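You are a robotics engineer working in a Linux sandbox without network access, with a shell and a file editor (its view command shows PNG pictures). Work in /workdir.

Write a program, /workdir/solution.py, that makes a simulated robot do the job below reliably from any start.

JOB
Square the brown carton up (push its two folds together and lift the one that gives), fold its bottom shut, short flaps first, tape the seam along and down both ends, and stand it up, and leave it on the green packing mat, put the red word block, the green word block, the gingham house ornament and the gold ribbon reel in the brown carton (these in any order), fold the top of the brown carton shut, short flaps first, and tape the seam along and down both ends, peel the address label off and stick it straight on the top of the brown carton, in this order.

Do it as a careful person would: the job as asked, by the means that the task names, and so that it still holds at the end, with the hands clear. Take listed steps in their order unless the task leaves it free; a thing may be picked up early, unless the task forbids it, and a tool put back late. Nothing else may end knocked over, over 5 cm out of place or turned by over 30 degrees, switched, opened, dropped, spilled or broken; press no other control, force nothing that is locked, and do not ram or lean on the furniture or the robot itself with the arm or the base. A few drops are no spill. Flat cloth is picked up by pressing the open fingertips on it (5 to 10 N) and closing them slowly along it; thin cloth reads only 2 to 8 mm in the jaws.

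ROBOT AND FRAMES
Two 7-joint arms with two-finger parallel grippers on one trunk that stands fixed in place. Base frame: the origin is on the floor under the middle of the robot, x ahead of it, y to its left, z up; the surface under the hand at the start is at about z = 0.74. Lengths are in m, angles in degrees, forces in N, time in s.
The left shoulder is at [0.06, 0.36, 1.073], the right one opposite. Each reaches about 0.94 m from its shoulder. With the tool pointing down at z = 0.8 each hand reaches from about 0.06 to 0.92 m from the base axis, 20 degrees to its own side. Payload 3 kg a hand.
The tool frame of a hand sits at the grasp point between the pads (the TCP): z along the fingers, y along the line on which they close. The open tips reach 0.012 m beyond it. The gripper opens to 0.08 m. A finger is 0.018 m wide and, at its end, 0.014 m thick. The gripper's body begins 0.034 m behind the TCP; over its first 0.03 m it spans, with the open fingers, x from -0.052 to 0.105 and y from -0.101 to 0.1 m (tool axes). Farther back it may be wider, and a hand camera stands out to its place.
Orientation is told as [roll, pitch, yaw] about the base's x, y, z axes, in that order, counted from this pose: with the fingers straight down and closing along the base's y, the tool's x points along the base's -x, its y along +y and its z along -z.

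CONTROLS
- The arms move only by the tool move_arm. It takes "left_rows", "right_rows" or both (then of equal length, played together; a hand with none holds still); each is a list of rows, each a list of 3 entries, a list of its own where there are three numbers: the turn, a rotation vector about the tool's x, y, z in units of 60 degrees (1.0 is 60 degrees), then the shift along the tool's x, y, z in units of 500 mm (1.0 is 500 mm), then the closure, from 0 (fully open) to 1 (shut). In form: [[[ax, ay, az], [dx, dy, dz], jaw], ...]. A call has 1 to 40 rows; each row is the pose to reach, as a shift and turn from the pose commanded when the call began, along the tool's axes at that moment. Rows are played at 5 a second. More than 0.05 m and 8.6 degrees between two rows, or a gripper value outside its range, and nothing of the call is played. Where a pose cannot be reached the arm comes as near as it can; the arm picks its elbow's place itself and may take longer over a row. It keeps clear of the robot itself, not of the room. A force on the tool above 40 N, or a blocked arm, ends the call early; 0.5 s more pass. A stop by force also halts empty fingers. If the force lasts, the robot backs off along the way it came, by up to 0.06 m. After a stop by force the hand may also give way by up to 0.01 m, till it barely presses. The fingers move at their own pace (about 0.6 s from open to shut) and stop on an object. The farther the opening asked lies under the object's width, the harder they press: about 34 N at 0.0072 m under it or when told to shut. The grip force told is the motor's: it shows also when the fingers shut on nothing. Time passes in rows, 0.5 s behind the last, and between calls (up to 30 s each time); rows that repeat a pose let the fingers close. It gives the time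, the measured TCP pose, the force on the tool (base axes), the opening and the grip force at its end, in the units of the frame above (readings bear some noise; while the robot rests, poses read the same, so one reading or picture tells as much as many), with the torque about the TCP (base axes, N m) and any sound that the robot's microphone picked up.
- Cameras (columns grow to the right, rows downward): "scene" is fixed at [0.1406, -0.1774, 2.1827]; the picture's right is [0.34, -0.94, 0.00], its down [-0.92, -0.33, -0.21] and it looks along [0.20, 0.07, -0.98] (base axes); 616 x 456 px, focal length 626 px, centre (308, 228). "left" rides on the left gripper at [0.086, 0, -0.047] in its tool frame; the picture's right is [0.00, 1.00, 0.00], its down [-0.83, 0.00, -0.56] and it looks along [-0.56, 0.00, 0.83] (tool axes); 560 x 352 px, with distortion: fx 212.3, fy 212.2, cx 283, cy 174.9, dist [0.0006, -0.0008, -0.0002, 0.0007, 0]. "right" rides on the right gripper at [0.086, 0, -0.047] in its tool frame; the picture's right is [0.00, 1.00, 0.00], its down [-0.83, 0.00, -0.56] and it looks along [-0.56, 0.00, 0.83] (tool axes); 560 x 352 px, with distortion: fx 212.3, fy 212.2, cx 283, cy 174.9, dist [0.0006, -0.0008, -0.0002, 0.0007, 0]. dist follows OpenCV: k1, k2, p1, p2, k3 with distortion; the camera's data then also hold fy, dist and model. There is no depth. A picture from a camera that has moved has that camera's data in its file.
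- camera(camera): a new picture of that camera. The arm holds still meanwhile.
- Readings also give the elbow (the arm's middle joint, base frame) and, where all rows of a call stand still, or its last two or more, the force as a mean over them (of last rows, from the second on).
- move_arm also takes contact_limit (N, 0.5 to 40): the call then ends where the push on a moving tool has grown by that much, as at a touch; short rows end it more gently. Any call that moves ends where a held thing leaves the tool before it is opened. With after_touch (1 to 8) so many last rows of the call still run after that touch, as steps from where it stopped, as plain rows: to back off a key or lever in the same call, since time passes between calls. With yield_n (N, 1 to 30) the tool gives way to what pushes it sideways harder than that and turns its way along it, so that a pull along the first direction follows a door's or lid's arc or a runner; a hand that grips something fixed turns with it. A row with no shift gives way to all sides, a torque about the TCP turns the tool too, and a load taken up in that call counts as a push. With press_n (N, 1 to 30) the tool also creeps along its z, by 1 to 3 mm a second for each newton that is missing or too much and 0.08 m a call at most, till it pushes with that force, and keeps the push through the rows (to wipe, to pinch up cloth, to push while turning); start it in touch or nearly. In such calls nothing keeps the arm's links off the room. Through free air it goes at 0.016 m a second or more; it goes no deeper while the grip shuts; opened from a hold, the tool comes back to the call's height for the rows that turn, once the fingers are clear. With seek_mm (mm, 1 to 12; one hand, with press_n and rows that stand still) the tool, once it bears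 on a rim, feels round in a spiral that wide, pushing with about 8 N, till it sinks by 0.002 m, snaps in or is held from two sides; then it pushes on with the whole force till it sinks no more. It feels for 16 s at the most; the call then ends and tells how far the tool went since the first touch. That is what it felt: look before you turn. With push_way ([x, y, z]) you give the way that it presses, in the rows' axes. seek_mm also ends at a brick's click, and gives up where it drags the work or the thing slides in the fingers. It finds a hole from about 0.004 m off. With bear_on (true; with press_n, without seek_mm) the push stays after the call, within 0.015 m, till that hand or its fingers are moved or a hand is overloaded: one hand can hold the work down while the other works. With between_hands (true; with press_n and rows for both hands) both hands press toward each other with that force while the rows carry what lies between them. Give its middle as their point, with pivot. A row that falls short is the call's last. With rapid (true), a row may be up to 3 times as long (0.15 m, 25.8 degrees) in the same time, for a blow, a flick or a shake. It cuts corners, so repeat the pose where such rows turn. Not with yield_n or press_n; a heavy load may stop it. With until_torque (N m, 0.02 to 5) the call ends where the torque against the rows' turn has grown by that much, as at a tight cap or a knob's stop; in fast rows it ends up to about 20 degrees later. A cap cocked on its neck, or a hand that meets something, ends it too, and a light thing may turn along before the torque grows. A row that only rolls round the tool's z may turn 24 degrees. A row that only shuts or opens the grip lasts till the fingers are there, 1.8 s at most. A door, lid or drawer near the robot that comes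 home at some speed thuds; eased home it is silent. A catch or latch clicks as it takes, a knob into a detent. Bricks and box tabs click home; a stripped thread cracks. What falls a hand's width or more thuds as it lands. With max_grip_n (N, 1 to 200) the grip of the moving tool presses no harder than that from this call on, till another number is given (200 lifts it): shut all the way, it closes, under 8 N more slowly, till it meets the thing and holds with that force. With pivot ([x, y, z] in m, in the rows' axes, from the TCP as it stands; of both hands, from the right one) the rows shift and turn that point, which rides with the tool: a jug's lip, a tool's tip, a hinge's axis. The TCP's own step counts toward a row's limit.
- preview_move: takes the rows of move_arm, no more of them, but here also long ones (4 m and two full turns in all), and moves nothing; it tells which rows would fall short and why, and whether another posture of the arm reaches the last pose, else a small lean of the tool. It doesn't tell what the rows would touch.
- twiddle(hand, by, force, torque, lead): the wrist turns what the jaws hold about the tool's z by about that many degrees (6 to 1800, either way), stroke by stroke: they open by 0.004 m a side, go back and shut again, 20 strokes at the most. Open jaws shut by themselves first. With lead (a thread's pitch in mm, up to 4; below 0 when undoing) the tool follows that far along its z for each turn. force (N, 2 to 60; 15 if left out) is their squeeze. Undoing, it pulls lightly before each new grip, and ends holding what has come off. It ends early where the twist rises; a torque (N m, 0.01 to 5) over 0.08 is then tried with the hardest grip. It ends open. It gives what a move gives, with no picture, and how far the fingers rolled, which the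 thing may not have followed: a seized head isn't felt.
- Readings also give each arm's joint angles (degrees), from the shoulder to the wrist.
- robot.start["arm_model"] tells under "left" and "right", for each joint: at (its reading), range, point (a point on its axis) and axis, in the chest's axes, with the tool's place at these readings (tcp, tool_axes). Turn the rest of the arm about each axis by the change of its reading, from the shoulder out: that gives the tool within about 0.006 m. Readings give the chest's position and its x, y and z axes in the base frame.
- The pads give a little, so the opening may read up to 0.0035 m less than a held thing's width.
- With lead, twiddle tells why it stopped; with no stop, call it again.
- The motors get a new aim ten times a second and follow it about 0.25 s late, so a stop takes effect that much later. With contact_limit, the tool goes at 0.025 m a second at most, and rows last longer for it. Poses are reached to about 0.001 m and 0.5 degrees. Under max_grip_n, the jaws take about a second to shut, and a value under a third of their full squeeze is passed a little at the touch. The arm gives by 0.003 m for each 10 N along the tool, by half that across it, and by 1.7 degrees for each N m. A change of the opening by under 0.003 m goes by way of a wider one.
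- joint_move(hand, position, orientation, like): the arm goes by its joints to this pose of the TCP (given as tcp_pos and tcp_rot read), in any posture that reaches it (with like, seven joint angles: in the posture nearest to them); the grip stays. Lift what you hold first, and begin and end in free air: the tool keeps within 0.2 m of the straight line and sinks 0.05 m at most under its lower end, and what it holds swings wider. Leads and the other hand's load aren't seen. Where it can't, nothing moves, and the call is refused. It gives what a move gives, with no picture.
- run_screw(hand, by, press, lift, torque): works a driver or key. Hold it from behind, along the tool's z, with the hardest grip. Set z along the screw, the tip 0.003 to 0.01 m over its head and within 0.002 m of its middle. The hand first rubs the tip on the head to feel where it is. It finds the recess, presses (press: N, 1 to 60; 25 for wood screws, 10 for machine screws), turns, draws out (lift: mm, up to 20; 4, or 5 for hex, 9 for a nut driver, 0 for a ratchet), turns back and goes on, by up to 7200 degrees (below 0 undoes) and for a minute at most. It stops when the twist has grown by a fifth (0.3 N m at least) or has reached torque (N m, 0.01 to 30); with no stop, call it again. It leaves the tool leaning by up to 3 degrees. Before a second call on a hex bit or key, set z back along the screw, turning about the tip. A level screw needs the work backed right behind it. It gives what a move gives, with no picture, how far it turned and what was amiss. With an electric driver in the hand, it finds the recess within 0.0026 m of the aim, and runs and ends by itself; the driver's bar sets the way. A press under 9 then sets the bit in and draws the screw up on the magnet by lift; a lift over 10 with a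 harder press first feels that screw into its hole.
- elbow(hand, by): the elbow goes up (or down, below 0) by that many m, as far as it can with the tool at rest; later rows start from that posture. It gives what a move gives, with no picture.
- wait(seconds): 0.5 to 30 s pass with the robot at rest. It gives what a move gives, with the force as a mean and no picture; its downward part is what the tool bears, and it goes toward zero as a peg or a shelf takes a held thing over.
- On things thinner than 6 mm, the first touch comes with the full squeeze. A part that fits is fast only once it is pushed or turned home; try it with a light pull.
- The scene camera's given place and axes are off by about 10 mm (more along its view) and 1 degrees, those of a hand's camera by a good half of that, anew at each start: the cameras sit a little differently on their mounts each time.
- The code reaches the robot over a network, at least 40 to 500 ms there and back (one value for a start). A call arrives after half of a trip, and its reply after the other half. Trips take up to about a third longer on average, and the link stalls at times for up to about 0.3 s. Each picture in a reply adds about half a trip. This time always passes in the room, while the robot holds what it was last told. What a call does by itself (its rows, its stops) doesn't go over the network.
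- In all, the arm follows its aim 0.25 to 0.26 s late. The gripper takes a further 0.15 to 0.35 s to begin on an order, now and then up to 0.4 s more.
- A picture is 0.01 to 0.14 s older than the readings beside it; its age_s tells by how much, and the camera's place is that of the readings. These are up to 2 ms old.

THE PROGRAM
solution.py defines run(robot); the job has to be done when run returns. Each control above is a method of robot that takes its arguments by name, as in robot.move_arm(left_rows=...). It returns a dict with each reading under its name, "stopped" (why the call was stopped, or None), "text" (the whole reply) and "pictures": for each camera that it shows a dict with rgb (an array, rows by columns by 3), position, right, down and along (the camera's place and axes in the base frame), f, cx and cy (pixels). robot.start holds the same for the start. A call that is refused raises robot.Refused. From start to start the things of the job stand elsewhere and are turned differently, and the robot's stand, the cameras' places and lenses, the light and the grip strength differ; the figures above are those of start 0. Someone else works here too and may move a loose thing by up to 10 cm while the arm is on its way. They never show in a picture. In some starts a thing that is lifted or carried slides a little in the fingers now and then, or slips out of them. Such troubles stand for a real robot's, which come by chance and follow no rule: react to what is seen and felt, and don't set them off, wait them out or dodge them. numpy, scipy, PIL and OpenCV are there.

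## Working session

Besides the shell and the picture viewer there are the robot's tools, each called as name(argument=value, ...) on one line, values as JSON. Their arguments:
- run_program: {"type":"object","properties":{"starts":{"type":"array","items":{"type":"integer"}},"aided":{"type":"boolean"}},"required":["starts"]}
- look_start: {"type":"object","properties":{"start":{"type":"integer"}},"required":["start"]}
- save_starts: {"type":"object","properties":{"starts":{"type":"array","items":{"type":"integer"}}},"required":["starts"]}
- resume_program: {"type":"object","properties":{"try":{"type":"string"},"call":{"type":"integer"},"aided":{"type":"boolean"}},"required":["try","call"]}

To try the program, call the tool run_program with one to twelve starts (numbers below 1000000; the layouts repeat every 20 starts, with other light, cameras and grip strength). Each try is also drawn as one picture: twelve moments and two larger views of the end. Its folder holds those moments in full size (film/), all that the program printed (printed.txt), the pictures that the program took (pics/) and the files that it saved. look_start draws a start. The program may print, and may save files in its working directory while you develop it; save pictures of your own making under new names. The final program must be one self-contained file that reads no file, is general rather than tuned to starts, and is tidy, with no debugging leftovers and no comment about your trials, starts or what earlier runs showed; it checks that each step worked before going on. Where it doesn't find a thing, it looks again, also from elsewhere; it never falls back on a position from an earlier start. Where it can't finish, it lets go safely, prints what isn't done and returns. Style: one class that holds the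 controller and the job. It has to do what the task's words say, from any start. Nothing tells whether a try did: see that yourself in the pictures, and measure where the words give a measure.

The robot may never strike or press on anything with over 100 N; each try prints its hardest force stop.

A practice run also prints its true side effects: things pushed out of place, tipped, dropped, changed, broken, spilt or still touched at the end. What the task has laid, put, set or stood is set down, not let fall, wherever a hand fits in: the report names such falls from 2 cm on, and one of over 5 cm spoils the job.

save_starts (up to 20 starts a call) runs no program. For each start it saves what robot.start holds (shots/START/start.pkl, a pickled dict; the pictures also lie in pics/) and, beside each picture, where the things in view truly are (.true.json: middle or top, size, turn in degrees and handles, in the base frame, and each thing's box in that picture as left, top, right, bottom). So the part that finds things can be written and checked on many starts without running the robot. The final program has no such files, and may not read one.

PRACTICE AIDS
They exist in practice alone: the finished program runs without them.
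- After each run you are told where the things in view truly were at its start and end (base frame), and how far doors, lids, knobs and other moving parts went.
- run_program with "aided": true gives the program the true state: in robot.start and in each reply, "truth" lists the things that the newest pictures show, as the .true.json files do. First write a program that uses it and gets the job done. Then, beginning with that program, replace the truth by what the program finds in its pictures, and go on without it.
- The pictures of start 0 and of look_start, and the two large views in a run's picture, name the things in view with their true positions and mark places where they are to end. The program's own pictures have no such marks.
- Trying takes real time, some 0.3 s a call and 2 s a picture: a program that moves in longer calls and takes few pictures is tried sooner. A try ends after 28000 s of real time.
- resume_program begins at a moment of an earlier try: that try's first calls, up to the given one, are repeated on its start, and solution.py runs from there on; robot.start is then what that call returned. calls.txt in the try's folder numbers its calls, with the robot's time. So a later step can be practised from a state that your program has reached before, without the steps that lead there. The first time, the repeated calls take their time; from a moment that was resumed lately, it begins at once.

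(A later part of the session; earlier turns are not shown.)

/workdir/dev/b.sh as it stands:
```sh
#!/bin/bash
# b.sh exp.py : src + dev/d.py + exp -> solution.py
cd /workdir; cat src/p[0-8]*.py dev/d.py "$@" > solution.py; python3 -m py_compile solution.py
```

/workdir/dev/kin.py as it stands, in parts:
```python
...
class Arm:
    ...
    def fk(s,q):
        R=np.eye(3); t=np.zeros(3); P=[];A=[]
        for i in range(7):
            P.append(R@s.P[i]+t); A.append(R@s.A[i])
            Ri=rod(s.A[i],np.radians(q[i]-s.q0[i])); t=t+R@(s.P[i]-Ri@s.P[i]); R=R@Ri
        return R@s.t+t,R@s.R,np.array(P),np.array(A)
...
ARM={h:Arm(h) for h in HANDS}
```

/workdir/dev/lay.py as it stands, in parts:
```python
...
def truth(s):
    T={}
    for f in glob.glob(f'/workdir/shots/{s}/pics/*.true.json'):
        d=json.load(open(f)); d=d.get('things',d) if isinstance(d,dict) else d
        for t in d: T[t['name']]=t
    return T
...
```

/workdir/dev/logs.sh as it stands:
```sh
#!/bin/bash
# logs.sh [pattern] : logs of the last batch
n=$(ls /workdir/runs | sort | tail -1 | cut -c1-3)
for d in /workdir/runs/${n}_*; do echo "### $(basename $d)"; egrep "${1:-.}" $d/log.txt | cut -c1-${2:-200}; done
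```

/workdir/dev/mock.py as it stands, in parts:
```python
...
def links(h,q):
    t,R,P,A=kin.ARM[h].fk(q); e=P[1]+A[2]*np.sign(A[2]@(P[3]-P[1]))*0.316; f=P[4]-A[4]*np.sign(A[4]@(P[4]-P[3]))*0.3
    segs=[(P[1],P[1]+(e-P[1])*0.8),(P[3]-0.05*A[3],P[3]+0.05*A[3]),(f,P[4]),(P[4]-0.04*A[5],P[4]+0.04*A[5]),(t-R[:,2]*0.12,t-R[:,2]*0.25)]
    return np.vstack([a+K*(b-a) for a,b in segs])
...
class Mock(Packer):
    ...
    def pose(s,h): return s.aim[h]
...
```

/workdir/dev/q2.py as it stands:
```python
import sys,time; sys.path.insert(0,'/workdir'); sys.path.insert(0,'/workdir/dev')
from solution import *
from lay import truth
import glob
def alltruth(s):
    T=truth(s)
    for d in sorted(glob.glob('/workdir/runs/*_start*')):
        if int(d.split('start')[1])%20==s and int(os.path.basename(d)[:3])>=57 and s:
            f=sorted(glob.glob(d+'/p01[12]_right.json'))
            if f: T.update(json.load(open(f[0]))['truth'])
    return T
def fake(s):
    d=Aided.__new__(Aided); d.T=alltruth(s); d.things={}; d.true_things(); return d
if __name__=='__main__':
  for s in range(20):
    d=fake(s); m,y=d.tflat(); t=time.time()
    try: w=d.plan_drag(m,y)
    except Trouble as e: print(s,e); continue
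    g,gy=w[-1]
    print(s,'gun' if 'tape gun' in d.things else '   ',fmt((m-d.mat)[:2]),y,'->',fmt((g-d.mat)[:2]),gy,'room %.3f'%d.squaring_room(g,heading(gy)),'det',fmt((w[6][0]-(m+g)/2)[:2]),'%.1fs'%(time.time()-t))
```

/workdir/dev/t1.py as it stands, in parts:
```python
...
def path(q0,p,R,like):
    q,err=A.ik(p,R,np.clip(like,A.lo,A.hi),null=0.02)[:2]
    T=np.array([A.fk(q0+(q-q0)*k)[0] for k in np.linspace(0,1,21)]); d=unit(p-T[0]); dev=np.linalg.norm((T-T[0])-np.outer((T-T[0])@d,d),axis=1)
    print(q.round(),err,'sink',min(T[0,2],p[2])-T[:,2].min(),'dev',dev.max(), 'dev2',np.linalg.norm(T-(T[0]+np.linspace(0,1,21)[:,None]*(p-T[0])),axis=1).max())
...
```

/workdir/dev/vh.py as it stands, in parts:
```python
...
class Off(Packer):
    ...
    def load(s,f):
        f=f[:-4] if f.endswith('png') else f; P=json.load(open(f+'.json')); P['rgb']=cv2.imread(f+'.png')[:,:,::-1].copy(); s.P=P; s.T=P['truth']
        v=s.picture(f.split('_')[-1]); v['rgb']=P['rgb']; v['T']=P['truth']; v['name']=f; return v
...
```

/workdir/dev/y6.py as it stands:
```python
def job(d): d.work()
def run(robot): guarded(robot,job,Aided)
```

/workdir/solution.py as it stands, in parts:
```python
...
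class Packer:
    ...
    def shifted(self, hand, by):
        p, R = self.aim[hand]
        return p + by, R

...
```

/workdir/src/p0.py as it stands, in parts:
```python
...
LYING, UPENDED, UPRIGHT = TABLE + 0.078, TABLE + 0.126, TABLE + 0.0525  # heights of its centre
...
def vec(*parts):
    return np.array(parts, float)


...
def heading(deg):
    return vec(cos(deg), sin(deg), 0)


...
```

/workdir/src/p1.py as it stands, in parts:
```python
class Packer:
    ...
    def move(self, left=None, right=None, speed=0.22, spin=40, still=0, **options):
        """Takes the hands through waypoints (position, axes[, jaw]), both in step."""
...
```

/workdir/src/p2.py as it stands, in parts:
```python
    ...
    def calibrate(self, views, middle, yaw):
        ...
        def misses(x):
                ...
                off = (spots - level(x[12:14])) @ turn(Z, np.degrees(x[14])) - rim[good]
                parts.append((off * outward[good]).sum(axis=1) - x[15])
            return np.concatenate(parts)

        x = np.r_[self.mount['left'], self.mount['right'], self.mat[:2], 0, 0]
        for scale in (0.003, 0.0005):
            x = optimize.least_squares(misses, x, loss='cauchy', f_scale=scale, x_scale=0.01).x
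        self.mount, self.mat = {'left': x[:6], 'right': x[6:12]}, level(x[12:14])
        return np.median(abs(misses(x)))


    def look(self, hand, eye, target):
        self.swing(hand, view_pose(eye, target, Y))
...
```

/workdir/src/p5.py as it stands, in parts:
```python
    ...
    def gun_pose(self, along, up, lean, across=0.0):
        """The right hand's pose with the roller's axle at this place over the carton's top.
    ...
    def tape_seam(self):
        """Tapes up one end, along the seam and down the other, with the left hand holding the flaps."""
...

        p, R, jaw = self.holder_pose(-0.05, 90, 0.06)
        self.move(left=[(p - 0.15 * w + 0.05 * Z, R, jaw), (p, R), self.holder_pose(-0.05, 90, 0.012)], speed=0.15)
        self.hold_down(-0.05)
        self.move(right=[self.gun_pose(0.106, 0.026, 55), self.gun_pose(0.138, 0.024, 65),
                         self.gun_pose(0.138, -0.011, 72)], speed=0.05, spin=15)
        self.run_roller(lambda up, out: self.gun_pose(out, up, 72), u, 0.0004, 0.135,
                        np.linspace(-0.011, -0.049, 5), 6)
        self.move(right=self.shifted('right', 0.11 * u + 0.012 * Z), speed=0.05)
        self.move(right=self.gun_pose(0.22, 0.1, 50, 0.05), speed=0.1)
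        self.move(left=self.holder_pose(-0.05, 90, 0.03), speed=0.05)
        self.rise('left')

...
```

run_program(starts=[223,232,237,224], aided=true)

```text
start 223: the program ran to its end; ended at 1479 s after 730 calls; force stops 0; side effects: none; picture: runs/083_start223/film.png
truly, at the start (base frame, m): brown carton middle [0.538, -0.194, 0.742], turned -58.0 degrees; green packing mat top [0.516, -0.235, 0.74], turned -90.0 degrees; red word block middle [0.42, 0.044, 0.758], turned -64.0 degrees; brown carton inside top [0.501, -0.218, 0.818], turned -58.0 degrees; green word block middle [0.406, 0.152, 0.758], turned -90.0 degrees; gingham house ornament middle [0.521, 0.051, 0.751], turned -126.0 degrees; gold ribbon reel middle [0.535, 0.152, 0.754], turned -126.0 degrees; address label middle [0.723, 0.031, 0.815], turned -75.0 degrees; brown carton back bottom flap middle [0.543, -0.368, 0.751], turned to 0.0 degrees (shut 90.0, open 0.0); brown carton back wall middle [0.618, -0.321, 0.751], turned to 178.0 degrees (shut 90.0, open 0.0); brown carton left top flap middle [0.592, -0.119, 0.748], turned to 0.0 degrees (shut 90.0, open 0.0); brown carton front bottom flap middle [0.463, -0.241, 0.742], turned to 0.0 degrees (shut 90.0, open 0.0); brown carton left bottom flap middle [0.448, -0.209, 0.748], turned to 0.0 degrees (shut 90.0, open 0.0); brown carton left wall middle [0.52, -0.164, 0.748], turned to 2.0 degrees (shut 90.0, open 0.0); label feeder middle [0.76, 0.041, 0.777], turned -75.0 degrees; brown carton front top flap middle [0.614, -0.147, 0.742], turned to 0.0 degrees (shut 90.0, open 0.0)
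truly, at the end (base frame, m): brown carton middle [0.594, -0.195, 0.792], turned -90.0 degrees; address label middle [0.482, -0.198, 0.845], turned -180.0 degrees; red tape gun middle [0.598, -0.572, 0.769], turned 17.0 degrees; brown carton left top flap middle [0.516, -0.12, 0.838], turned to 91.4 degrees (shut 90.0, open 0.0); brown carton left wall middle [0.517, -0.081, 0.792], turned to 91.4 degrees (shut 90.0, open 0.0); brown carton right top flap middle [0.519, -0.267, 0.838], turned to 91.4 degrees (shut 90.0, open 0.0); brown carton right wall middle [0.518, -0.305, 0.792], turned to 91.4 degrees (shut 90.0, open 0.0); brown carton back top flap middle [0.479, -0.192, 0.843], turned to 90.2 degrees (shut 90.0, open 0.0); red t-shirt middle [0.477, -0.912, 0.762], its own corners (two of the hem, then the upper outer ends) [[0.533, -0.867, 0.756], [0.53, -0.898, 0.741], [0.473, -0.884, 0.741], [0.53, -1.016, 0.741]], the middle of its top edge [0.442, -0.928, 0.744], 23% lying open
truly, parts that move: brown carton back bottom flap turns from 90 (shut) to 0 (open) degrees: 0 at the start, -86.8 to 90.4 on the way, 90 at the end; brown carton back wall turns from 90 (shut) to 0 (open) degrees: 178 at the start, 45 to 178 on the way, 88.6 at the end; brown carton left top flap turns from 90 (shut) to 0 (open) degrees: 0 at the start, -85.4 to 154.5 on the way, 91.4 at the end; brown carton front bottom flap turns from 90 (shut) to 0 (open) degrees: 0 at the start, -84.7 to 90.4 on the way, 90 at the end; brown carton left bottom flap turns from 90 (shut) to 0 (open) degrees: 0 at the start, 0 to 153.3 on the way, 89.7 at the end; brown carton left wall turns from 90 (shut) to 0 (open) degrees: 2 at the start, 2 to 135 on the way, 91.4 at the end; brown carton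 front top flap turns from 90 (shut) to 0 (open) degrees: 0 at the start, -85.6 to 90.4 on the way, 90.3 at the end; brown carton back top flap turns from 90 (shut) to 0 (open) degrees: 0 at the start, -84.3 to 90.4 on the way, 90.2 at the end
Trying again, because the tape does not run.
The job is done.

start 232: the program ran to its end; ended at 1644 s after 703 calls; force stops 0; side effects: none; picture: runs/083_start232/film.png
truly, at the start (base frame, m): brown carton middle [0.559, -0.047, 0.742], turned -73.0 degrees; green packing mat top [0.566, -0.085, 0.74], turned -90.0 degrees; red word block middle [0.449, 0.208, 0.758], turned 51.0 degrees; brown carton inside top [0.516, -0.06, 0.818], turned -73.0 degrees; green word block middle [0.485, 0.308, 0.758], turned -30.0 degrees; gingham house ornament middle [0.588, 0.204, 0.751], turned 52.0 degrees; gold ribbon reel middle [0.592, 0.293, 0.754], turned 102.0 degrees; address label middle [0.705, 0.226, 0.815], turned -75.0 degrees; brown carton back top flap middle [0.687, -0.165, 0.751], turned to 0.0 degrees (shut 90.0, open 0.0); brown carton back wall middle [0.602, -0.191, 0.751], turned to 178.0 degrees (shut 90.0, open 0.0); brown carton right wall middle [0.613, -0.225, 0.744], turned to 2.0 degrees (shut 90.0, open 0.0); brown carton front top flap middle [0.644, -0.022, 0.742], turned to 0.0 degrees (shut 90.0, open 0.0); label feeder middle [0.742, 0.236, 0.777], turned -75.0 degrees; brown carton left top flap middle [0.63, 0.011, 0.748], turned to 0.0 degrees (shut 90.0, open 0.0); carton leaflet middle [0.949, -0.203, 0.873], turned -84.0 degrees; brown carton back bottom flap middle [0.517, -0.216, 0.751], turned to 0.0 degrees (shut 90.0, open 0.0)
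truly, at the end (base frame, m): brown carton middle [0.607, -0.124, 0.792], turned -91.0 degrees; address label middle [0.496, -0.127, 0.845], turned 179.0 degrees; brown carton right top flap middle [0.529, -0.197, 0.838], turned to 91.9 degrees (shut 90.0, open 0.0); red tape gun middle [0.596, -0.409, 0.769], turned -19.0 degrees; brown carton right wall middle [0.529, -0.235, 0.792], turned to 89.4 degrees (shut 90.0, open 0.0); brown carton back top flap middle [0.491, -0.124, 0.843], turned to 90.2 degrees (shut 90.0, open 0.0); brown carton front top flap middle [0.568, -0.123, 0.843], turned to 90.3 degrees (shut 90.0, open 0.0); brown carton back wall middle [0.453, -0.123, 0.792], turned to 90.6 degrees (shut 90.0, open 0.0); label feeder middle [0.742, 0.236, 0.777], turned -75.0 degrees
truly, parts that move: brown carton back top flap turns from 90 (shut) to 0 (open) degrees: 0 at the start, -84.4 to 90.4 on the way, 90.2 at the end; brown carton back wall turns from 90 (shut) to 0 (open) degrees: 178 at the start, 45 to 178 on the way, 90.6 at the end; brown carton right wall turns from 90 (shut) to 0 (open) degrees: 2 at the start, 2 to 135 on the way, 89.4 at the end; brown carton front top flap turns from 90 (shut) to 0 (open) degrees: 0 at the start, -85.4 to 90.4 on the way, 90.3 at the end; brown carton left top flap turns from 90 (shut) to 0 (open) degrees: 0 at the start, -85.6 to 153.5 on the way, 91.3 at the end; brown carton back bottom flap turns from 90 (shut) to 0 (open) degrees: 0 at the start, -85 to 90.4 on the way, 90 at the end; brown carton left wall turns from 90 (shut) to 0 (open) degrees: 2 at the start, 2 to 135 on the way, 89.4 at the end; brown carton left bottom flap turns from 90 (shut) to 0 (open) degrees: 0 at the start, 0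 to 154.7 on the way, 89.7 at the end
Trying again, because a move was stopped: stopped in row 1 (left hand): the held thing left the tool; the commanded pose is now the measured one.
The job is done.

start 237: the program ran to its end; ended at 1517 s after 691 calls; force stops 0; side effects: none; picture: runs/083_start237/film.png
truly, at the start (base frame, m): green packing mat top [0.466, -0.135, 0.74], turned -90.0 degrees; red word block middle [0.344, 0.081, 0.758], turned -18.0 degrees; brown carton inside top [0.339, -0.111, 0.818], turned -86.0 degrees; green word block middle [0.546, 0.285, 0.758], turned -180.0 degrees; gingham house ornament middle [0.503, 0.141, 0.751], turned -41.0 degrees; gold ribbon reel middle [0.383, 0.215, 0.754], turned -145.0 degrees; address label middle [0.672, 0.141, 0.815], turned -106.0 degrees; label feeder middle [0.708, 0.13, 0.777], turned -106.0 degrees; brown carton back top flap middle [0.483, -0.251, 0.751], turned to 0.0 degrees (shut 90.0, open 0.0); brown carton front top flap middle [0.472, -0.101, 0.742], turned to 0.0 degrees (shut 90.0, open 0.0); brown carton left top flap middle [0.465, -0.067, 0.748], turned to 0.0 degrees (shut 90.0, open 0.0); brown carton back wall middle [0.394, -0.257, 0.751], turned to 178.0 degrees (shut 90.0, open 0.0); brown carton left wall middle [0.381, -0.073, 0.748], turned to 2.0 degrees (shut 90.0, open 0.0); brown carton back bottom flap middle [0.306, -0.264, 0.751], turned to 0.0 degrees (shut 90.0, open 0.0); brown carton front bottom flap middle [0.295, -0.114, 0.742], turned to 0.0 degrees (shut 90.0, open 0.0); brown carton left bottom flap middle [0.296, -0.079, 0.748], turned to 0.0 degrees (shut 90.0, open 0.0)
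truly, at the end (base frame, m): brown carton middle [0.579, -0.158, 0.792], turned -90.0 degrees; address label middle [0.467, -0.164, 0.845], turned 179.0 degrees; red tape gun middle [0.531, -0.461, 0.769], turned -10.0 degrees; brown carton right top flap middle [0.502, -0.232, 0.839], turned to 90.0 degrees (shut 90.0, open 0.0); brown carton right wall middle [0.502, -0.27, 0.792], turned to 89.8 degrees (shut 90.0, open 0.0); brown carton back top flap middle [0.464, -0.159, 0.843], turned to 90.3 degrees (shut 90.0, open 0.0); brown carton front top flap middle [0.541, -0.158, 0.843], turned to 90.3 degrees (shut 90.0, open 0.0); label feeder middle [0.708, 0.13, 0.777], turned -106.0 degrees; brown carton back wall middle [0.425, -0.159, 0.793], turned to 90.2 degrees (shut 90.0, open 0.0); brown carton left wall middle [0.502, -0.047, 0.792], turned to 89.8 degrees (shut 90.0, open 0.0); brown carton left top flap middle [0.502, -0.084, 0.834], turned to 97.4 degrees (shut 90.0, open 0.0)
truly, parts that move: brown carton back top flap turns from 90 (shut) to 0 (open) degrees: 0 at the start, -83.7 to 90.5 on the way, 90.3 at the end; brown carton front top flap turns from 90 (shut) to 0 (open) degrees: 0 at the start, -84.6 to 90.5 on the way, 90.3 at the end; brown carton left top flap turns from 90 (shut) to 0 (open) degrees: 0 at the start, -85.3 to 164.4 on the way, 97.4 at the end; brown carton back wall turns from 90 (shut) to 0 (open) degrees: 178 at the start, 45 to 178 on the way, 90.2 at the end; brown carton left wall turns from 90 (shut) to 0 (open) degrees: 2 at the start, 2 to 135 on the way, 89.8 at the end; brown carton back bottom flap turns from 90 (shut) to 0 (open) degrees: 0 at the start, -85.1 to 90.5 on the way, 89.9 at the end; brown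 carton front bottom flap turns from 90 (shut) to 0 (open) degrees: 0 at the start, -84.7 to 90.5 on the way, 89.9 at the end; brown carton left bottom flap turns from 90 (shut) to 0 (open) degrees: 0 at the start, 0 to 153.3 on the way, 89.7 at the end
The job is done.

start 224: the program ran to its end; ended at 1430 s after 712 calls; force stops 0; side effects: none; picture: runs/083_start224/film.png
truly, at the start (base frame, m): brown carton middle [0.479, -0.127, 0.742], turned -86.0 degrees; green packing mat top [0.566, -0.185, 0.74], turned -90.0 degrees; red word block middle [0.457, 0.063, 0.758], turned -95.0 degrees; brown carton inside top [0.435, -0.13, 0.818], turned -86.0 degrees; green word block middle [0.449, 0.202, 0.758], turned 51.0 degrees; gingham house ornament middle [0.604, 0.044, 0.751], turned 140.0 degrees; gold ribbon reel middle [0.572, 0.172, 0.754], turned 41.0 degrees; address label middle [0.663, 0.165, 0.815], turned -90.0 degrees; brown carton left wall middle [0.477, -0.092, 0.748], turned to 2.0 degrees (shut 90.0, open 0.0); brown carton back wall middle [0.489, -0.277, 0.751], turned to 178.0 degrees (shut 90.0, open 0.0); brown carton front top flap middle [0.568, -0.122, 0.742], turned to 0.0 degrees (shut 90.0, open 0.0); brown carton front bottom flap middle [0.391, -0.133, 0.742], turned to 0.0 degrees (shut 90.0, open 0.0); brown carton left top flap middle [0.562, -0.087, 0.748], turned to 0.0 degrees (shut 90.0, open 0.0); brown carton left bottom flap middle [0.392, -0.098, 0.748], turned to 0.0 degrees (shut 90.0, open 0.0); brown carton back top flap middle [0.578, -0.271, 0.751], turned to 0.0 degrees (shut 90.0, open 0.0); brown carton back bottom flap middle [0.4, -0.283, 0.751], turned to 0.0 degrees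 (shut 90.0, open 0.0)
truly, at the end (base frame, m): brown carton middle [0.606, -0.159, 0.792], turned -91.0 degrees; address label middle [0.497, -0.162, 0.845], turned 180.0 degrees; red tape gun middle [0.566, -0.528, 0.769], turned 6.0 degrees; label feeder middle [0.7, 0.166, 0.777], turned -90.0 degrees; brown carton right top flap middle [0.528, -0.232, 0.837], turned to 92.8 degrees (shut 90.0, open 0.0); brown carton right wall middle [0.528, -0.271, 0.792], turned to 89.2 degrees (shut 90.0, open 0.0); brown carton left top flap middle [0.53, -0.085, 0.838], turned to 91.7 degrees (shut 90.0, open 0.0); brown carton left wall middle [0.53, -0.047, 0.792], turned to 89.2 degrees (shut 90.0, open 0.0)
truly, parts that move: brown carton left wall turns from 90 (shut) to 0 (open) degrees: 2 at the start, 2 to 135 on the way, 89.2 at the end; brown carton back wall turns from 90 (shut) to 0 (open) degrees: 178 at the start, 45 to 178 on the way, 90.8 at the end; brown carton front top flap turns from 90 (shut) to 0 (open) degrees: 0 at the start, -84.4 to 90.5 on the way, 90.3 at the end; brown carton front bottom flap turns from 90 (shut) to 0 (open) degrees: 0 at the start, -84.4 to 90.4 on the way, 90 at the end; brown carton left top flap turns from 90 (shut) to 0 (open) degrees: 0 at the start, -85.6 to 155 on the way, 91.7 at the end; brown carton left bottom flap turns from 90 (shut) to 0 (open) degrees: 0 at the start, 0 to 153.3 on the way, 89.7 at the end; brown carton back top flap turns from 90 (shut) to 0 (open) degrees: 0 at the start, -85 to 90.5 on the way, 90.3 at the end; brown carton back bottom flap turns from 90 (shut) to 0 (open) degrees: 0 at the start, -85 to 90.4 on the way, 90 at the end
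Trying again, because something is in the way of the hand.
The job is done.
```

```bash
cd /workdir; dev/logs.sh "TROUBLE|EXC|END|REFUSED|taped|label |offset|in hand| set | ! " 220
```

```text
### 083_start223
#216 TROUBLE the tape does not run [('tape', 1212), ('tape_seam', 1177), ('run_roller', 1706)] [57,26,-5,110,-41,26,76] [-15,44,38,75,44,92,63] bbf=90 bw=88 fbf=90 ftf=0 lbf=90 rbf=92 rw=91
#336  ! heard: snap
#337  ! the right upper arm leant on something, up to 21 N
#352   taped True
#441   set [29.,-3.,18.] 6.000 8
#462   set [-19.,2.,17.] -164.000 6
#483   set [3.,1.,46.] 95.000 1
#504   set [-0.,4.,70.] 139.000 1
#645  ! heard: snap
#661   taped True
#677 == label t=1379
#693   offset [-0.9,0.,0.7] [0.,-3.6,0.]
#693   in hand 1.22 (array([ 4.,  2., 42.]), 60)
#704 == press_label t=1445
#708   label 1.18 (array([-0.03466667, -0.002     ,  0.0525    ]), '0.0') (array([-0.03504653, -0.00217896,  0.0525    ]), -180.0, 0, [0.845, 0.846])
#730 END t=1478
### 083_start224
#282  ! heard: snap
#298   taped True
#387   set [31.,-1.,18.] 5.000 9
#408   set [-21.,3.,18.] 18.000 6
#429   set [2.,-0.,46.] -85.000 0
#441 TROUBLE something is in the way of the hand [('pack', 1341), ('make_room', 1325)] [22,30,-5,132,-34,4,-129] [-26,-20,0,139,0,61,-26] btf=-46 ftf=-46 lbf=89 ltf=-47 lw=89 rbf=89 rtf=-48 rw=89
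#469   set [-464.,9.,7.] 133.000 0
#485   set [-0.,3.,70.] 17.000 0
#627  ! heard: snap
#643   taped True
#659 == label t=1330
#675   offset [2.7,0.,-2.7] [0.,0.,0.]
#675   in hand 1.13 (array([-2.,  3., 45.]), 59)
#686 == press_label t=1397
#690   label 1.21 (array([-0.034     , -0.00066667,  0.0525    ]), '-0.8') (array([-0.03533333, -0.00033333,  0.0525    ]), 180.0, 0, [0.844, 0.845])
#712 END t=1430
### 083_start232
#282  ! heard: snap
#298   taped True
#387   set [32.,-6.,18.] -176.000 10
#408   set [-22.,-1.,18.] -164.000 6
#423  ! stopped in row 1 (left hand): the held thing left the tool; the commanded pose is now the measured one
#423 TROUBLE a move was stopped: stopped in row 1 (left hand): the held thing left the tool; the commanded pose is now the measured one [('pack', 1342), ('lift', 1293), ('move', 332)] [-6,33,16,133,-25,2,-186] [-12,-26,0
#452   set [2.,2.,46.] 94.000 1
#473   set [0.,5.,70.] -14.000 1
#618  ! heard: snap
#634   taped True
#650 == label t=1529
#666   offset [0.,0.,4.] [0.,0.,0.]
#666   in hand 1.16 (array([ 1.,  3., 41.]), 59)
#677 == press_label t=1605
#681   label 1.18 (array([-0.034 , -0.002 ,  0.0525]), '0.0') (array([-0.03466667, -0.00144546,  0.0525    ]), 179.0, 0, [0.844, 0.845])
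#703 END t=1644
### 083_start237
#284  ! heard: snap
#301   taped True
#390   set [37.,-2.,18.] 3.000 0
#411   set [-26.,1.,17.] 18.000 6
#432   set [-0.,2.,47.] -85.000 1
#453   set [-0.,4.,72.] 118.000 1
#606  ! heard: snap
#622   taped True
#638 == label t=1413
#654   offset [0.4,0.,-3.1] [0.,0.,0.]
#654   in hand 1.15 (array([-0.,  3., 46.]), 60)
#665 == press_label t=1480
#669   label 1.10 (array([-0.03333333, -0.00133333,  0.0525    ]), '0.0') (array([-0.03366667, -0.00088889,  0.0525    ]), 179.0, 0, [0.844, 0.845])
#691 END t=1517
```

```bash
cd /workdir; sed -n '/== tape/,/== stand_up/p' runs/083_start223/log.txt | head -40 | cut -c1-260; sed -n 330,342p runs/083_start223/calls.txt; grep -n "" solution.py | sed -n '1175,1178p;1325p;1293p'
```

```text
#183 == tape t=380
#186   gun True 0.77 [0.512,-0.616] 16 err [1.,0.,0.]
#189   gun True 0.76 [0.511,-0.616] 16 err [0.,0.,0.]
#216   roller 0 0 0 0 0 2 3 5 5 5 5 5 off0.0 tw0 sag0 sl3 [-125.,2.,-6.]
#216 TROUBLE the tape does not run [('tape', 1212), ('tape_seam', 1177), ('run_roller', 1706)] [57,26,-5,110,-41,26,76] [-15,44,38,75,44,92,63] bbf=90 bw=88 fbf=90 ftf=0 lbf=90 rbf=92 rw=91
#237   carton 0.70 0.70 [0.545,-0.143] -149 moved [-1.,-9.] [53, 52, 87, 85] err [-2.4,-1.] 0.8 [53, 53, 90, 92] w88
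#240   gun True 0.76 [0.51,-0.616] 16 err [0.,-0.,1.]
#243   gun True 0.78 [0.51,-0.616] 16 err [0.,0.,1.]
#268   roller 0 0 1 2 3 5r 5r 5 5r 6 off122.1 tw0 sag-0 sl2 [-130.,-1.,-6.]
#283   roller 0 0 1 0 0 0 0 0 0 0 0 0 5r 8 off6.6 tw-0 sag0 sl3 [-104.,-0.,11.]
#296   roller 7 7 7r 6 6 5r 6 8r 4 7 7r 7r 8 off6.9 tw0 sag0 sl2 [-9.,0.,9.]
#314   roller 7 7 8r 11 10r 7 7r 8 7r 8 7r 5 7 6r 5 7 off8.9 tw0 sag0 sl3 [103.,1.,14.]
#335   roller 0 0 0 0 0 0 0 0 4r 3 5 6 6r 3 7 7r 6 off116.1 tw-1 sag-0 sl3 [121.,-2.,-53.]
#336  ! heard: snap
#337  ! the right upper arm leant on something, up to 21 N
#352   carton 0.55 0.55 [0.547,-0.143] -148 moved [2.,0.] [90, 90, 87, 85] err [-0.8,-1.2] 1.7 [90, 90, 91, 92] w88
#352   taped True
#352 == stand_up t=721
#548 == tape t=1123
#551   gun True 0.83 [0.512,-0.616] 17 err [1.,-0.,0.]
#554   gun True 0.78 [0.512,-0.616] 16 err [1.,0.,-0.]
#582   roller 0 0 0 0 1 2 3 4r 5 5r 5 6r 5 off117.4 tw0 sag0 sl2 [-126.,1.,-6.]
#597   roller 0 1 0 0 0 0 0 1 0 0 0 0 2 7r off5.5 tw-0 sag-0 sl3 [-105.,-1.,11.]
#609   roller 7 7 7 6r 7r 4 6 7 7r 7r 8 8r off7.8 tw0 sag0 sl2 [-8.,1.,9.]
#629   roller 8 7 8r 9 11r 10 8r 8 6 6 8 9r 6 5r 7 5r 6r 6r off10.1 tw-0 sag0 sl2 [103.,2.,12.]
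#644   roller 0 1 0 0 0 5r 4r 6 6 6r 6S off123.9 tw-0 sag-0 sl2 [125.,-0.,-51.]
#645  ! heard: snap
#661   carton 0.50 0.50 [0.543,-0.132] -142 moved [0.,-2.] [90, 90, 90, 90] err [0.7,0.6] 1.3 [90, 90, 91, 91] w88
#661   taped True
#661 == put_on_mat t=1348
#677   carton 0.63 0.63 [0.517,-0.196] -89 moved [1.,-1.] [90, 90, 90, 90] err [-0.4,-0.3] 0.3 [90, 90, 91, 91] w88
#677 == label t=1379
#680   feeder True 1.49 [0.724,0.032] 14 err [1.,1.,-0.]
#682   feeder True 1.49 [0.723,0.034] 15 err [0.,3.,0.]
#693   offset [-0.9,0.,0.7] [0.,-3.6,0.]
#693   in hand 1.22 (array([ 4.,  2., 42.]), 60)
#704 == press_label t=1445
#708   label 1.18 (array([-0.03466667, -0.002     ,  0.0525    ]), '0.0') (array([-0.03504653, -0.00217896,  0.0525    ]), -180.0, 0, [0.845, 0.846])
#730 END t=1478
330 676.0 s move_arm
331 677.8 s move_arm
332 679.6 s move_arm
333 681.2 s move_arm
334 683.0 s move_arm
335 684.8 s move_arm
336 687.8 s move_arm
337 690.6 s move_arm
338 692.0 s move_arm
339 694.1 s move_arm
340 696.7 s joint_move
341 702.1 s move_arm
342 703.6 s joint_move
1175:
1176:        self.move(right=self.gun_pose(-0.145, -0.047, 3), speed=0.1)
1177:        out = self.run_roller(lambda up, out: self.gun_pose(-out, up, 3), -u, 0.001, 0.134,
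1178:                              np.linspace(-0.047, -0.008, 5), 5.5)
1293:        self.move(left=(level(p, self.free_height()), R), speed=0.12)
1325:        self.lift(name, (p, R, jaw))
```

View /workdir/runs/083_start223/film.png

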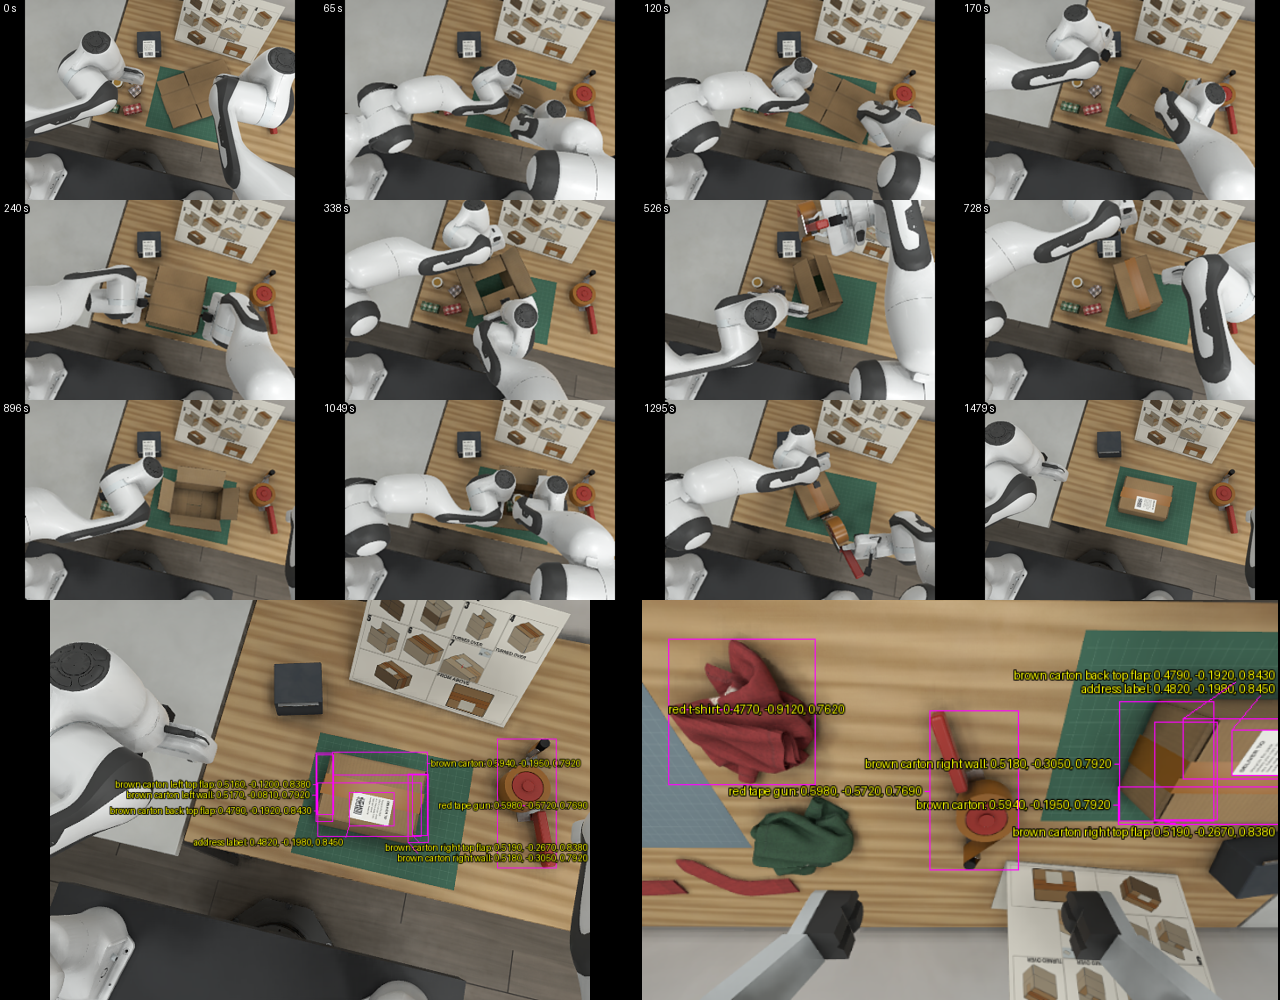

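```bash
cd /workdir; grep -l "leant" runs/*/log.txt; grep -h "leant" runs/*/log.txt | cut -c1-160 | head; ls runs/083_start223/film; python3 - <<'E'
import json
for l in open('/workdir/runs/083_start223/truth.jsonl'):
    d=json.loads(l)
    if 335<=d['n']<=338: print(d['n'],d['t'],[(t['name'],t.get('centre'),t.get('handles')) for t in d['truth'] if 'gun' in t['name']])
E
grep -h "carton .*-14[0-9] moved.*\[90, 90" runs/083_*/log.txt runs/07[189]_*/log.txt | cut -c1-70 | awk '{print $5,$6}' | tr '\n' ' '; sed -n '/== pack gold/,/== fold/p' runs/083_start224/log.txt | cut -c1-200; sed -n '/== pack ging/,/== pack gold/p' runs/083_start232/log.txt | cut -c1-200
```

```text
runs/029_start0/log.txt
runs/049_start0/log.txt
runs/083_start223/log.txt
  #5  left hand out of reach, approached as far as the arm can: row 5 (row 5: the arm would meet the other arm; short by 0.02 m and 5.0 degrees)|the left forear
#15  ! the left forearm leant on something, up to 5 N
#337  ! the right upper arm leant on something, up to 21 N
00_0s.png
01_65s.png
02_120s.png
03_170s.png
04_240s.png
05_338s.png
06_526s.png
07_728s.png
08_896s.png
09_1049s.png
10_1295s.png
11_1479s.png
335 684.8 [('red tape gun', [0.338, -0.262, 0.958], [[0.257, -0.31, 0.973]])]
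336 687.8 [('red tape gun', [0.244, -0.317, 0.972], [[0.162, -0.364, 0.984]])]
337 690.6 [('red tape gun', [0.311, -0.335, 1.146], [[0.24, -0.378, 1.193]])]
338 692.0 [('red tape gun', [0.311, -0.335, 1.146], [[0.24, -0.378, 1.192]])]
[0.547,-0.143] -148 [0.543,-0.132] -142 [0.534,-0.172] -145 [0.543,-0.132] -145 [0.544,-0.135] -145 [0.544,-0.131] -145 [0.54,-0.131] -147 [0.54,-0.131] -143 [0.543,-0.141] -146 [0.541,-0.13] -144 [0.542,-0.132] -145 [0.54,-0.13] -144 [0.543,-0.141] -146 [0.548,-0.139] -144 [0.544,-0.132] -146 [0.539,-0.13] -145 [0.543,-0.129] -143 [0.537,-0.149] -143 [0.533,-0.147] -144 [0.542,-0.129] -143 [0.54,-0.134] -146 [0.565,-0.175] -145 [0.565,-0.175] -146 [0.564,-0.175] -146 [0.564,-0.175] -146 [0.564,-0.175] -146 [0.545,-0.138] -143 [0.539,-0.135] -145 [0.54,-0.13] -144 #433 == pack gold ribbon reel t=874
#436   reel True 2.03 [0.571,0.172] 0 err [-1.,-0.,0.]
#439   reel True 2.06 [0.573,0.168] 0 err [1.,-4.,0.]
#441 TROUBLE something is in the way of the hand [('pack', 1341), ('make_room', 1325)] [22,30,-5,132,-34,4,-129] [-26,-20,0,139,0,61,-26] btf=-46 ftf=-46 lbf=89 ltf=-47 lw=89 rbf=89 rtf=-48 rw=89
#452   carton 0.97 0.97 [0.516,-0.249] -85 moved [-1.,0.] [-46, -47, -46, -49] err [1.,-0.1] 0.3 [-46, -46, -47, -48] w90
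#455   reel True 1.70 [0.607,0.208] 0 err [-1.,-0.,0.]
#458   reel True 1.32 [0.609,0.204] 0 err [1.,-4.,0.]
#461   hold 0.053 [-8.,-0.,9.] 0
#463   hold 0.053 [-8.,0.,9.] 0
#469   set [-464.,9.,7.] 133.000 0
#471   reel True 2.04 [0.485,0.214] 0 err [-1.,0.,0.]
#474   reel True 2.10 [0.487,0.215] 0 err [1.,1.,0.]
#477   hold 0.053 [-1.,-0.,13.] 0
#479   hold 0.053 [-1.,-0.,14.] 0
#485   set [-0.,3.,70.] 17.000 0
#489   carton 0.84 0.84 [0.517,-0.249] -85 moved [0.,-0.] [-46, -47, -46, -49] err [1.5,-0.7] 0.3 [-46, -46, -47, -48] w90
#489 == fold_shut t=978
#412 == pack gingham house ornament t=973
#415   ornament True 2.05 [0.589,0.203] 143 err [1.,-1.,1.]
#418   ornament True 1.95 [0.588,0.202] 142 err [-0.,-2.,0.]
#421   hold 0.050 [-4.,0.,10.] 0
#423  ! stopped in row 1 (left hand): the held thing left the tool; the commanded pose is now the measured one
#423 TROUBLE a move was stopped: stopped in row 1 (left hand): the held thing left the tool; the commanded pose is now the measured one [('pack', 1342), ('lift', 1293), ('move', 332)] [-6,33,16,133,-2
#435   carton 1.03 1.03 [0.524,-0.152] -86 moved [-1.,0.] [-47, -47, -47, -47] err [1.3,-0.7] 0.5 [-47, -47, -48, -48] w90
#438   ornament True 2.02 [0.588,0.202] 143 err [0.,-1.,0.]
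#441   ornament True 1.95 [0.588,0.201] 143 err [-0.,-2.,0.]
#444   hold 0.050 [-4.,0.,9.] 0
#446   hold 0.050 [-4.,0.,9.] 0
#452   set [2.,2.,46.] 94.000 1
#456   carton 0.92 0.92 [0.524,-0.152] -86 moved [1.,0.] [-47, -47, -47, -47] err [1.9,-0.8] 0.5 [-47, -47, -48, -48] w90
#456 == pack gold ribbon reel t=1074
```

```bash
cd /workdir/dev; cat > t2.py <<'E'
from mock import *
np.set_printoptions(precision=3,suppress=True,linewidth=200)
class M(Mock):
    def __init__(s,l):
        s.gun_home=s.carried=None; s.gun_slide=0.003; s.gun_sag=0.; super().__init__(l); s.read={'right_joint angles':None,'left_grip_width':0.04,'right_grip_width':0.022}
    def run_roller(s,pose,normal,gain,offset,stations,push):
        o=0.116 if offset==0.135 else offset-0.008; s.move(right=[pose(x,o) for x in stations]); return o
    def play(s,rows,opt):
        r=super().play(rows,opt)
        if 'right' in rows: s.trace.append((s.qs['right'].round(),s.aim['right'][0],kin.ARM['right'].fk(s.qs['right'])[2][3],np.linalg.norm(links('left',s.qs['left'])[:,None]-links('right',s.qs['right'])[None,:16],axis=-1).min().round(3)))
        return r
for c,y in (((0.545,-0.143),-149),((0.543,-0.132),-142),((0.54,-0.13),-145)):
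    m=M(3); m.trace=[]; m.centre=vec(*c,UPENDED); m.u=heading(y); m.tape_seam(); print(c,y)
    for t in m.trace[-4:]: print('  ',*t)
E
python3 t2.py
```

```text
(0.545, -0.143) -149
   [-50. -11.  19. 162.  46. 107. -55.] [ 0.274 -0.306  0.998] [ 0.091 -0.356  1.398] 0.455
   [-48.  -1.  21. 160.  49.  99. -57.] [ 0.293 -0.295  0.96 ] [ 0.129 -0.392  1.39 ] 0.47
   [-58. -10.  12. 166.  30. 106. -63.] [ 0.198 -0.351  0.972] [ 0.089 -0.375  1.398] 0.475
   [-59. -29.  15. 146.  40. 136. -22.] [ 0.269 -0.367  1.169] [ 0.035 -0.277  1.388] 0.412
(0.543, -0.132) -142
   [-49.  -4.  19. 154.  41. 108. -55.] [ 0.294 -0.327  0.998] [ 0.119 -0.386  1.393] 0.465
   [-47.   5.  21. 152.  43. 101. -56.] [ 0.311 -0.313  0.96 ] [ 0.152 -0.415  1.381] 0.479
   [-56.  -2.  13. 157.  26. 107. -63.] [ 0.224 -0.381  0.972] [ 0.114 -0.408  1.391] 0.49
   [-56. -19.  16. 138.  37. 135. -24.] [ 0.297 -0.388  1.169] [ 0.061 -0.323  1.397] 0.437
(0.54, -0.13) -145
   [-49.  -8.  19. 159.  44. 108. -55.] [ 0.281 -0.311  0.998] [ 0.103 -0.368  1.396] 0.457
   [-47.   1.  22. 157.  46. 100. -57.] [ 0.299 -0.299  0.96 ] [ 0.139 -0.401  1.387] 0.471
   [-57.  -6.  12. 162.  28. 106. -63.] [ 0.209 -0.362  0.972] [ 0.1   -0.389  1.396] 0.479
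   [-57. -25.  15. 142.  39. 136. -23.] [ 0.281 -0.373  1.169] [ 0.045 -0.297  1.393] 0.421
```

```bash
cd /workdir; grep -l snap runs/*/log.txt | wc -l; grep -h -B2 "snap" runs/02*/log.txt runs/03*/log.txt 2>/dev/null | cut -c1-170 | tail -30; python3 - <<'E'
import pickle,numpy as np
s=pickle.load(open('/workdir/shots/0/start.pkl','rb'))
print([ (np.round(j['point'],3).tolist(),np.round(j['axis'],2).tolist()) for j in s['arm_model']['right']['joints'][:3]] if 'joints' in s['arm_model']['right'] else s['arm_model']['right'])
E
```

```text
29
#15 -0.060 [-0.91,1.19,13.88] [-0.04,0.11,-4.] [0.12, 0.03, 0.0] bbf=90 bw=92 fbf=90 ftf=0 lbf=94 lw=87 rbf=95 []
#17 -0.040 [-0.95,1.25,13.9] [-0.05,0.05,-4.2] [0.11, 0.03, 0.0] bbf=90 bw=92 fbf=90 ftf=0 lbf=94 lw=87 rbf=95 []
  #18  heard: snap, rip
--
#39 20 [1.5,1.57,17.39] -2.620 bbf=90 bw=92 fbf=90 ft [0.468, -0.049, 0.913] []
#41 away [0.11,-1.69,15.17] -2.760 bbf=90 bw=92 fbf=90 ft [0.468, -0.049, 0.913] []
  #42  heard: snap
--
#47 30 [-0.05,0.1,-3.97] 0.220 0.023 bbf=90 bw=92 fbf=90 ft [0.474, -0.063, 0.913]
#49 24 [-0.17,-0.27,-3.68] 0.190 0.022 bbf=90 bw=92 fbf=90 ft [0.474, -0.076, 0.913]
  #50  heard: snap
--
#24 24 [-0.01,0.36,-3.83] 0.200 0.023 bbf=90 btf=0 bw=92 fbf [0.475, -0.092, 0.913]
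#26 away [0.11,-0.04,-3.93] 0.210 0.022 bbf=90 bw=92 fbf=90 lb [0.475, -0.092, 0.913]
  #27  heard: snap
--
  #9  heard: rip, rip
#10 edge [-110.566,5.96] [1.,-4.6,-3.4] [0.81,-4.45,-2.62] -0.810 0.023 bbf=90 bw=92 fbf=90 ft [0.478, -0.047, 0.913]
  #12  heard: snap
{'at': [3.33, -1.04, -0.95, 127.44, -0.02, 53.59, 2.38], 'range': [[-164.0, 164.0], [-99.0, 99.0], [-164.0, 164.0], [6.0, 174.0], [-164.0, 164.0], [-33.0, 179.0], [-209.0, 119.0]], 'point': [[0.06, -0.36, 0.0], [0.06, -0.36, 0.0], [0.0543, -0.3603, 0.3159], [0.1367, -0.3569, 0.3174], [0.4944, -0.342, 0.156], [0.4944, -0.342, 0.156], [0.5824, -0.3383, 0.049]], 'axis': [[0.0, 0.0, 1.0], [-0.0581, 0.9983, 0.0], [-0.0181, -0.0011, 0.9998], [-0.0416, 0.9991, 0.0003], [0.8042, 0.0337, -0.5934], [-0.0418, 0.9991, 0.0], [0.0001, 0.0, -1.0]], 'slides': [False, False, False, False, False, False, False], 'tcp': [0.5824, -0.3383, -0.051], 'tool_axes': [[-1.0, -0.0003, -0.0001], [-0.0003, 1.0, 0.0], [0.0001, 0.0, -1.0]]}
```

```bash
cd /workdir; cat > /tmp/e.py <<'E'
import sys; sys.path.insert(0,'dev'); from ed import *
sub('src/p5.py','''        self.move(right=self.shifted('right', 0.11 * u + 0.012 * Z), speed=0.05)
        self.move(right=self.gun_pose(0.22, 0.1, 50, 0.05), speed=0.1)
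''','''        self.move(right=self.shifted('right', 0.092 * u + 0.01 * Z), speed=0.05)
        if 'snap' not in self.sounds:
            self.move(right=self.shifted('right', 0.02 * u), speed=0.05)
        self.move(right=[self.gun_pose(0.195, -0.02, 70, 0.07), self.gun_pose(0.195, 0.1, 50, 0.09)], speed=0.1)
''')
sub('src/p2.py','''        return np.median(abs(misses(x)))


''','''        return np.median(abs(misses(x)))

''')
E
python3 /tmp/e.py; dev/b.sh dev/y6.py; cd dev; python3 t2.py | head -12; OMP_NUM_THREADS=1 timeout 200 python3 m4.py 3 7 9 18 14 5 2>&1 | grep "^tape\|Error\|Trace" | cut -c1-330; cd ..; cat src/p[0-9].py > solution.py; python3 -m pyflakes solution.py; python3 -c "import solution; print('ok')"; awk 'length>120' solution.py | wc -l; grep -n -B2 -A1 "# ----" solution.py | cut -c1-60 | head -40
```

```text
(0.545, -0.143) -149
   [-48.  -1.  21. 160.  49.  99. -57.] [ 0.293 -0.295  0.96 ] [ 0.129 -0.392  1.39 ] 0.47
   [-57.  -9.  13. 166.  33. 105. -62.] [ 0.214 -0.342  0.97 ] [ 0.094 -0.377  1.397] 0.474
   [-59.  -9.  12. 166.  29. 105. -64.] [ 0.197 -0.352  0.97 ] [ 0.09  -0.377  1.398] 0.477
   [-57. -20.  15. 139.  42. 133. -20.] [ 0.311 -0.388  1.169] [ 0.058 -0.319  1.397] 0.441
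(0.543, -0.132) -142
   [-47.   5.  21. 152.  43. 101. -56.] [ 0.311 -0.313  0.96 ] [ 0.152 -0.415  1.381] 0.479
   [-55.  -1.  14. 157.  29. 106. -61.] [ 0.239 -0.37   0.97 ] [ 0.119 -0.409  1.39 ] 0.487
   [-56.  -2.  13. 157.  26. 107. -63.] [ 0.223 -0.382  0.97 ] [ 0.115 -0.41   1.391] 0.491
   [-53. -11.  16. 130.  39. 133. -20.] [ 0.341 -0.404  1.169] [ 0.087 -0.359  1.398] 0.456
(0.54, -0.13) -145
   [-47.   1.  22. 157.  46. 100. -57.] [ 0.299 -0.299  0.96 ] [ 0.139 -0.401  1.387] 0.471
tape0    joint 9:9 7:9 18:10 r[3, -9, 0, 165, 1, 7, -2][0.466,-0.345,0.908][('tape', 1215), ('return_gun', 1114)] | clr 3:32r:table 7:32r:table 9:32r:table | arm 18:159 | hand 5:75
tape1    joint 7:3 9:9 18:10 r[-52, 39, 54, 152, 60, -30, -76][0.462,-0.402,0.769][('take_gun', 1092), ('feel_to', 367)] | clr 3:32r:table 7:32r:table 9:32r:table | arm 18:162 | hand 5:75
ok
2
291-        self.depth = OPEN_END
292-
293:    # --------------------------------------------------
294-
--
450-            self.swing(hand, self.rest_pose(hand))
451-
452:    # --------------------------------------------------
453-
--
744-                return views
745-        raise Trouble('the carton is not seen as it shou
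746:    # --------------------------------------------------
747-
--
895-        self.rise(*HANDS)
896-
897:    # ------------------------------------------------- 
898-
--
1048-        turn_to(-145)
1049-        self.fold(LONG)
1050:    # -------------------------------------------------
1051-
--
1219-            raise Trouble('the seam is not taped')
1220-
1221:    # -------------------------------------------------
1222-
--
1359-        self.find_carton()
1360-
1361:    # -------------------------------------------------
1362-
--
1466-        self.lay_label()
1467-
1468:    # -------------------------------------------------
1469-
python3.13: No module named pyflakes
```

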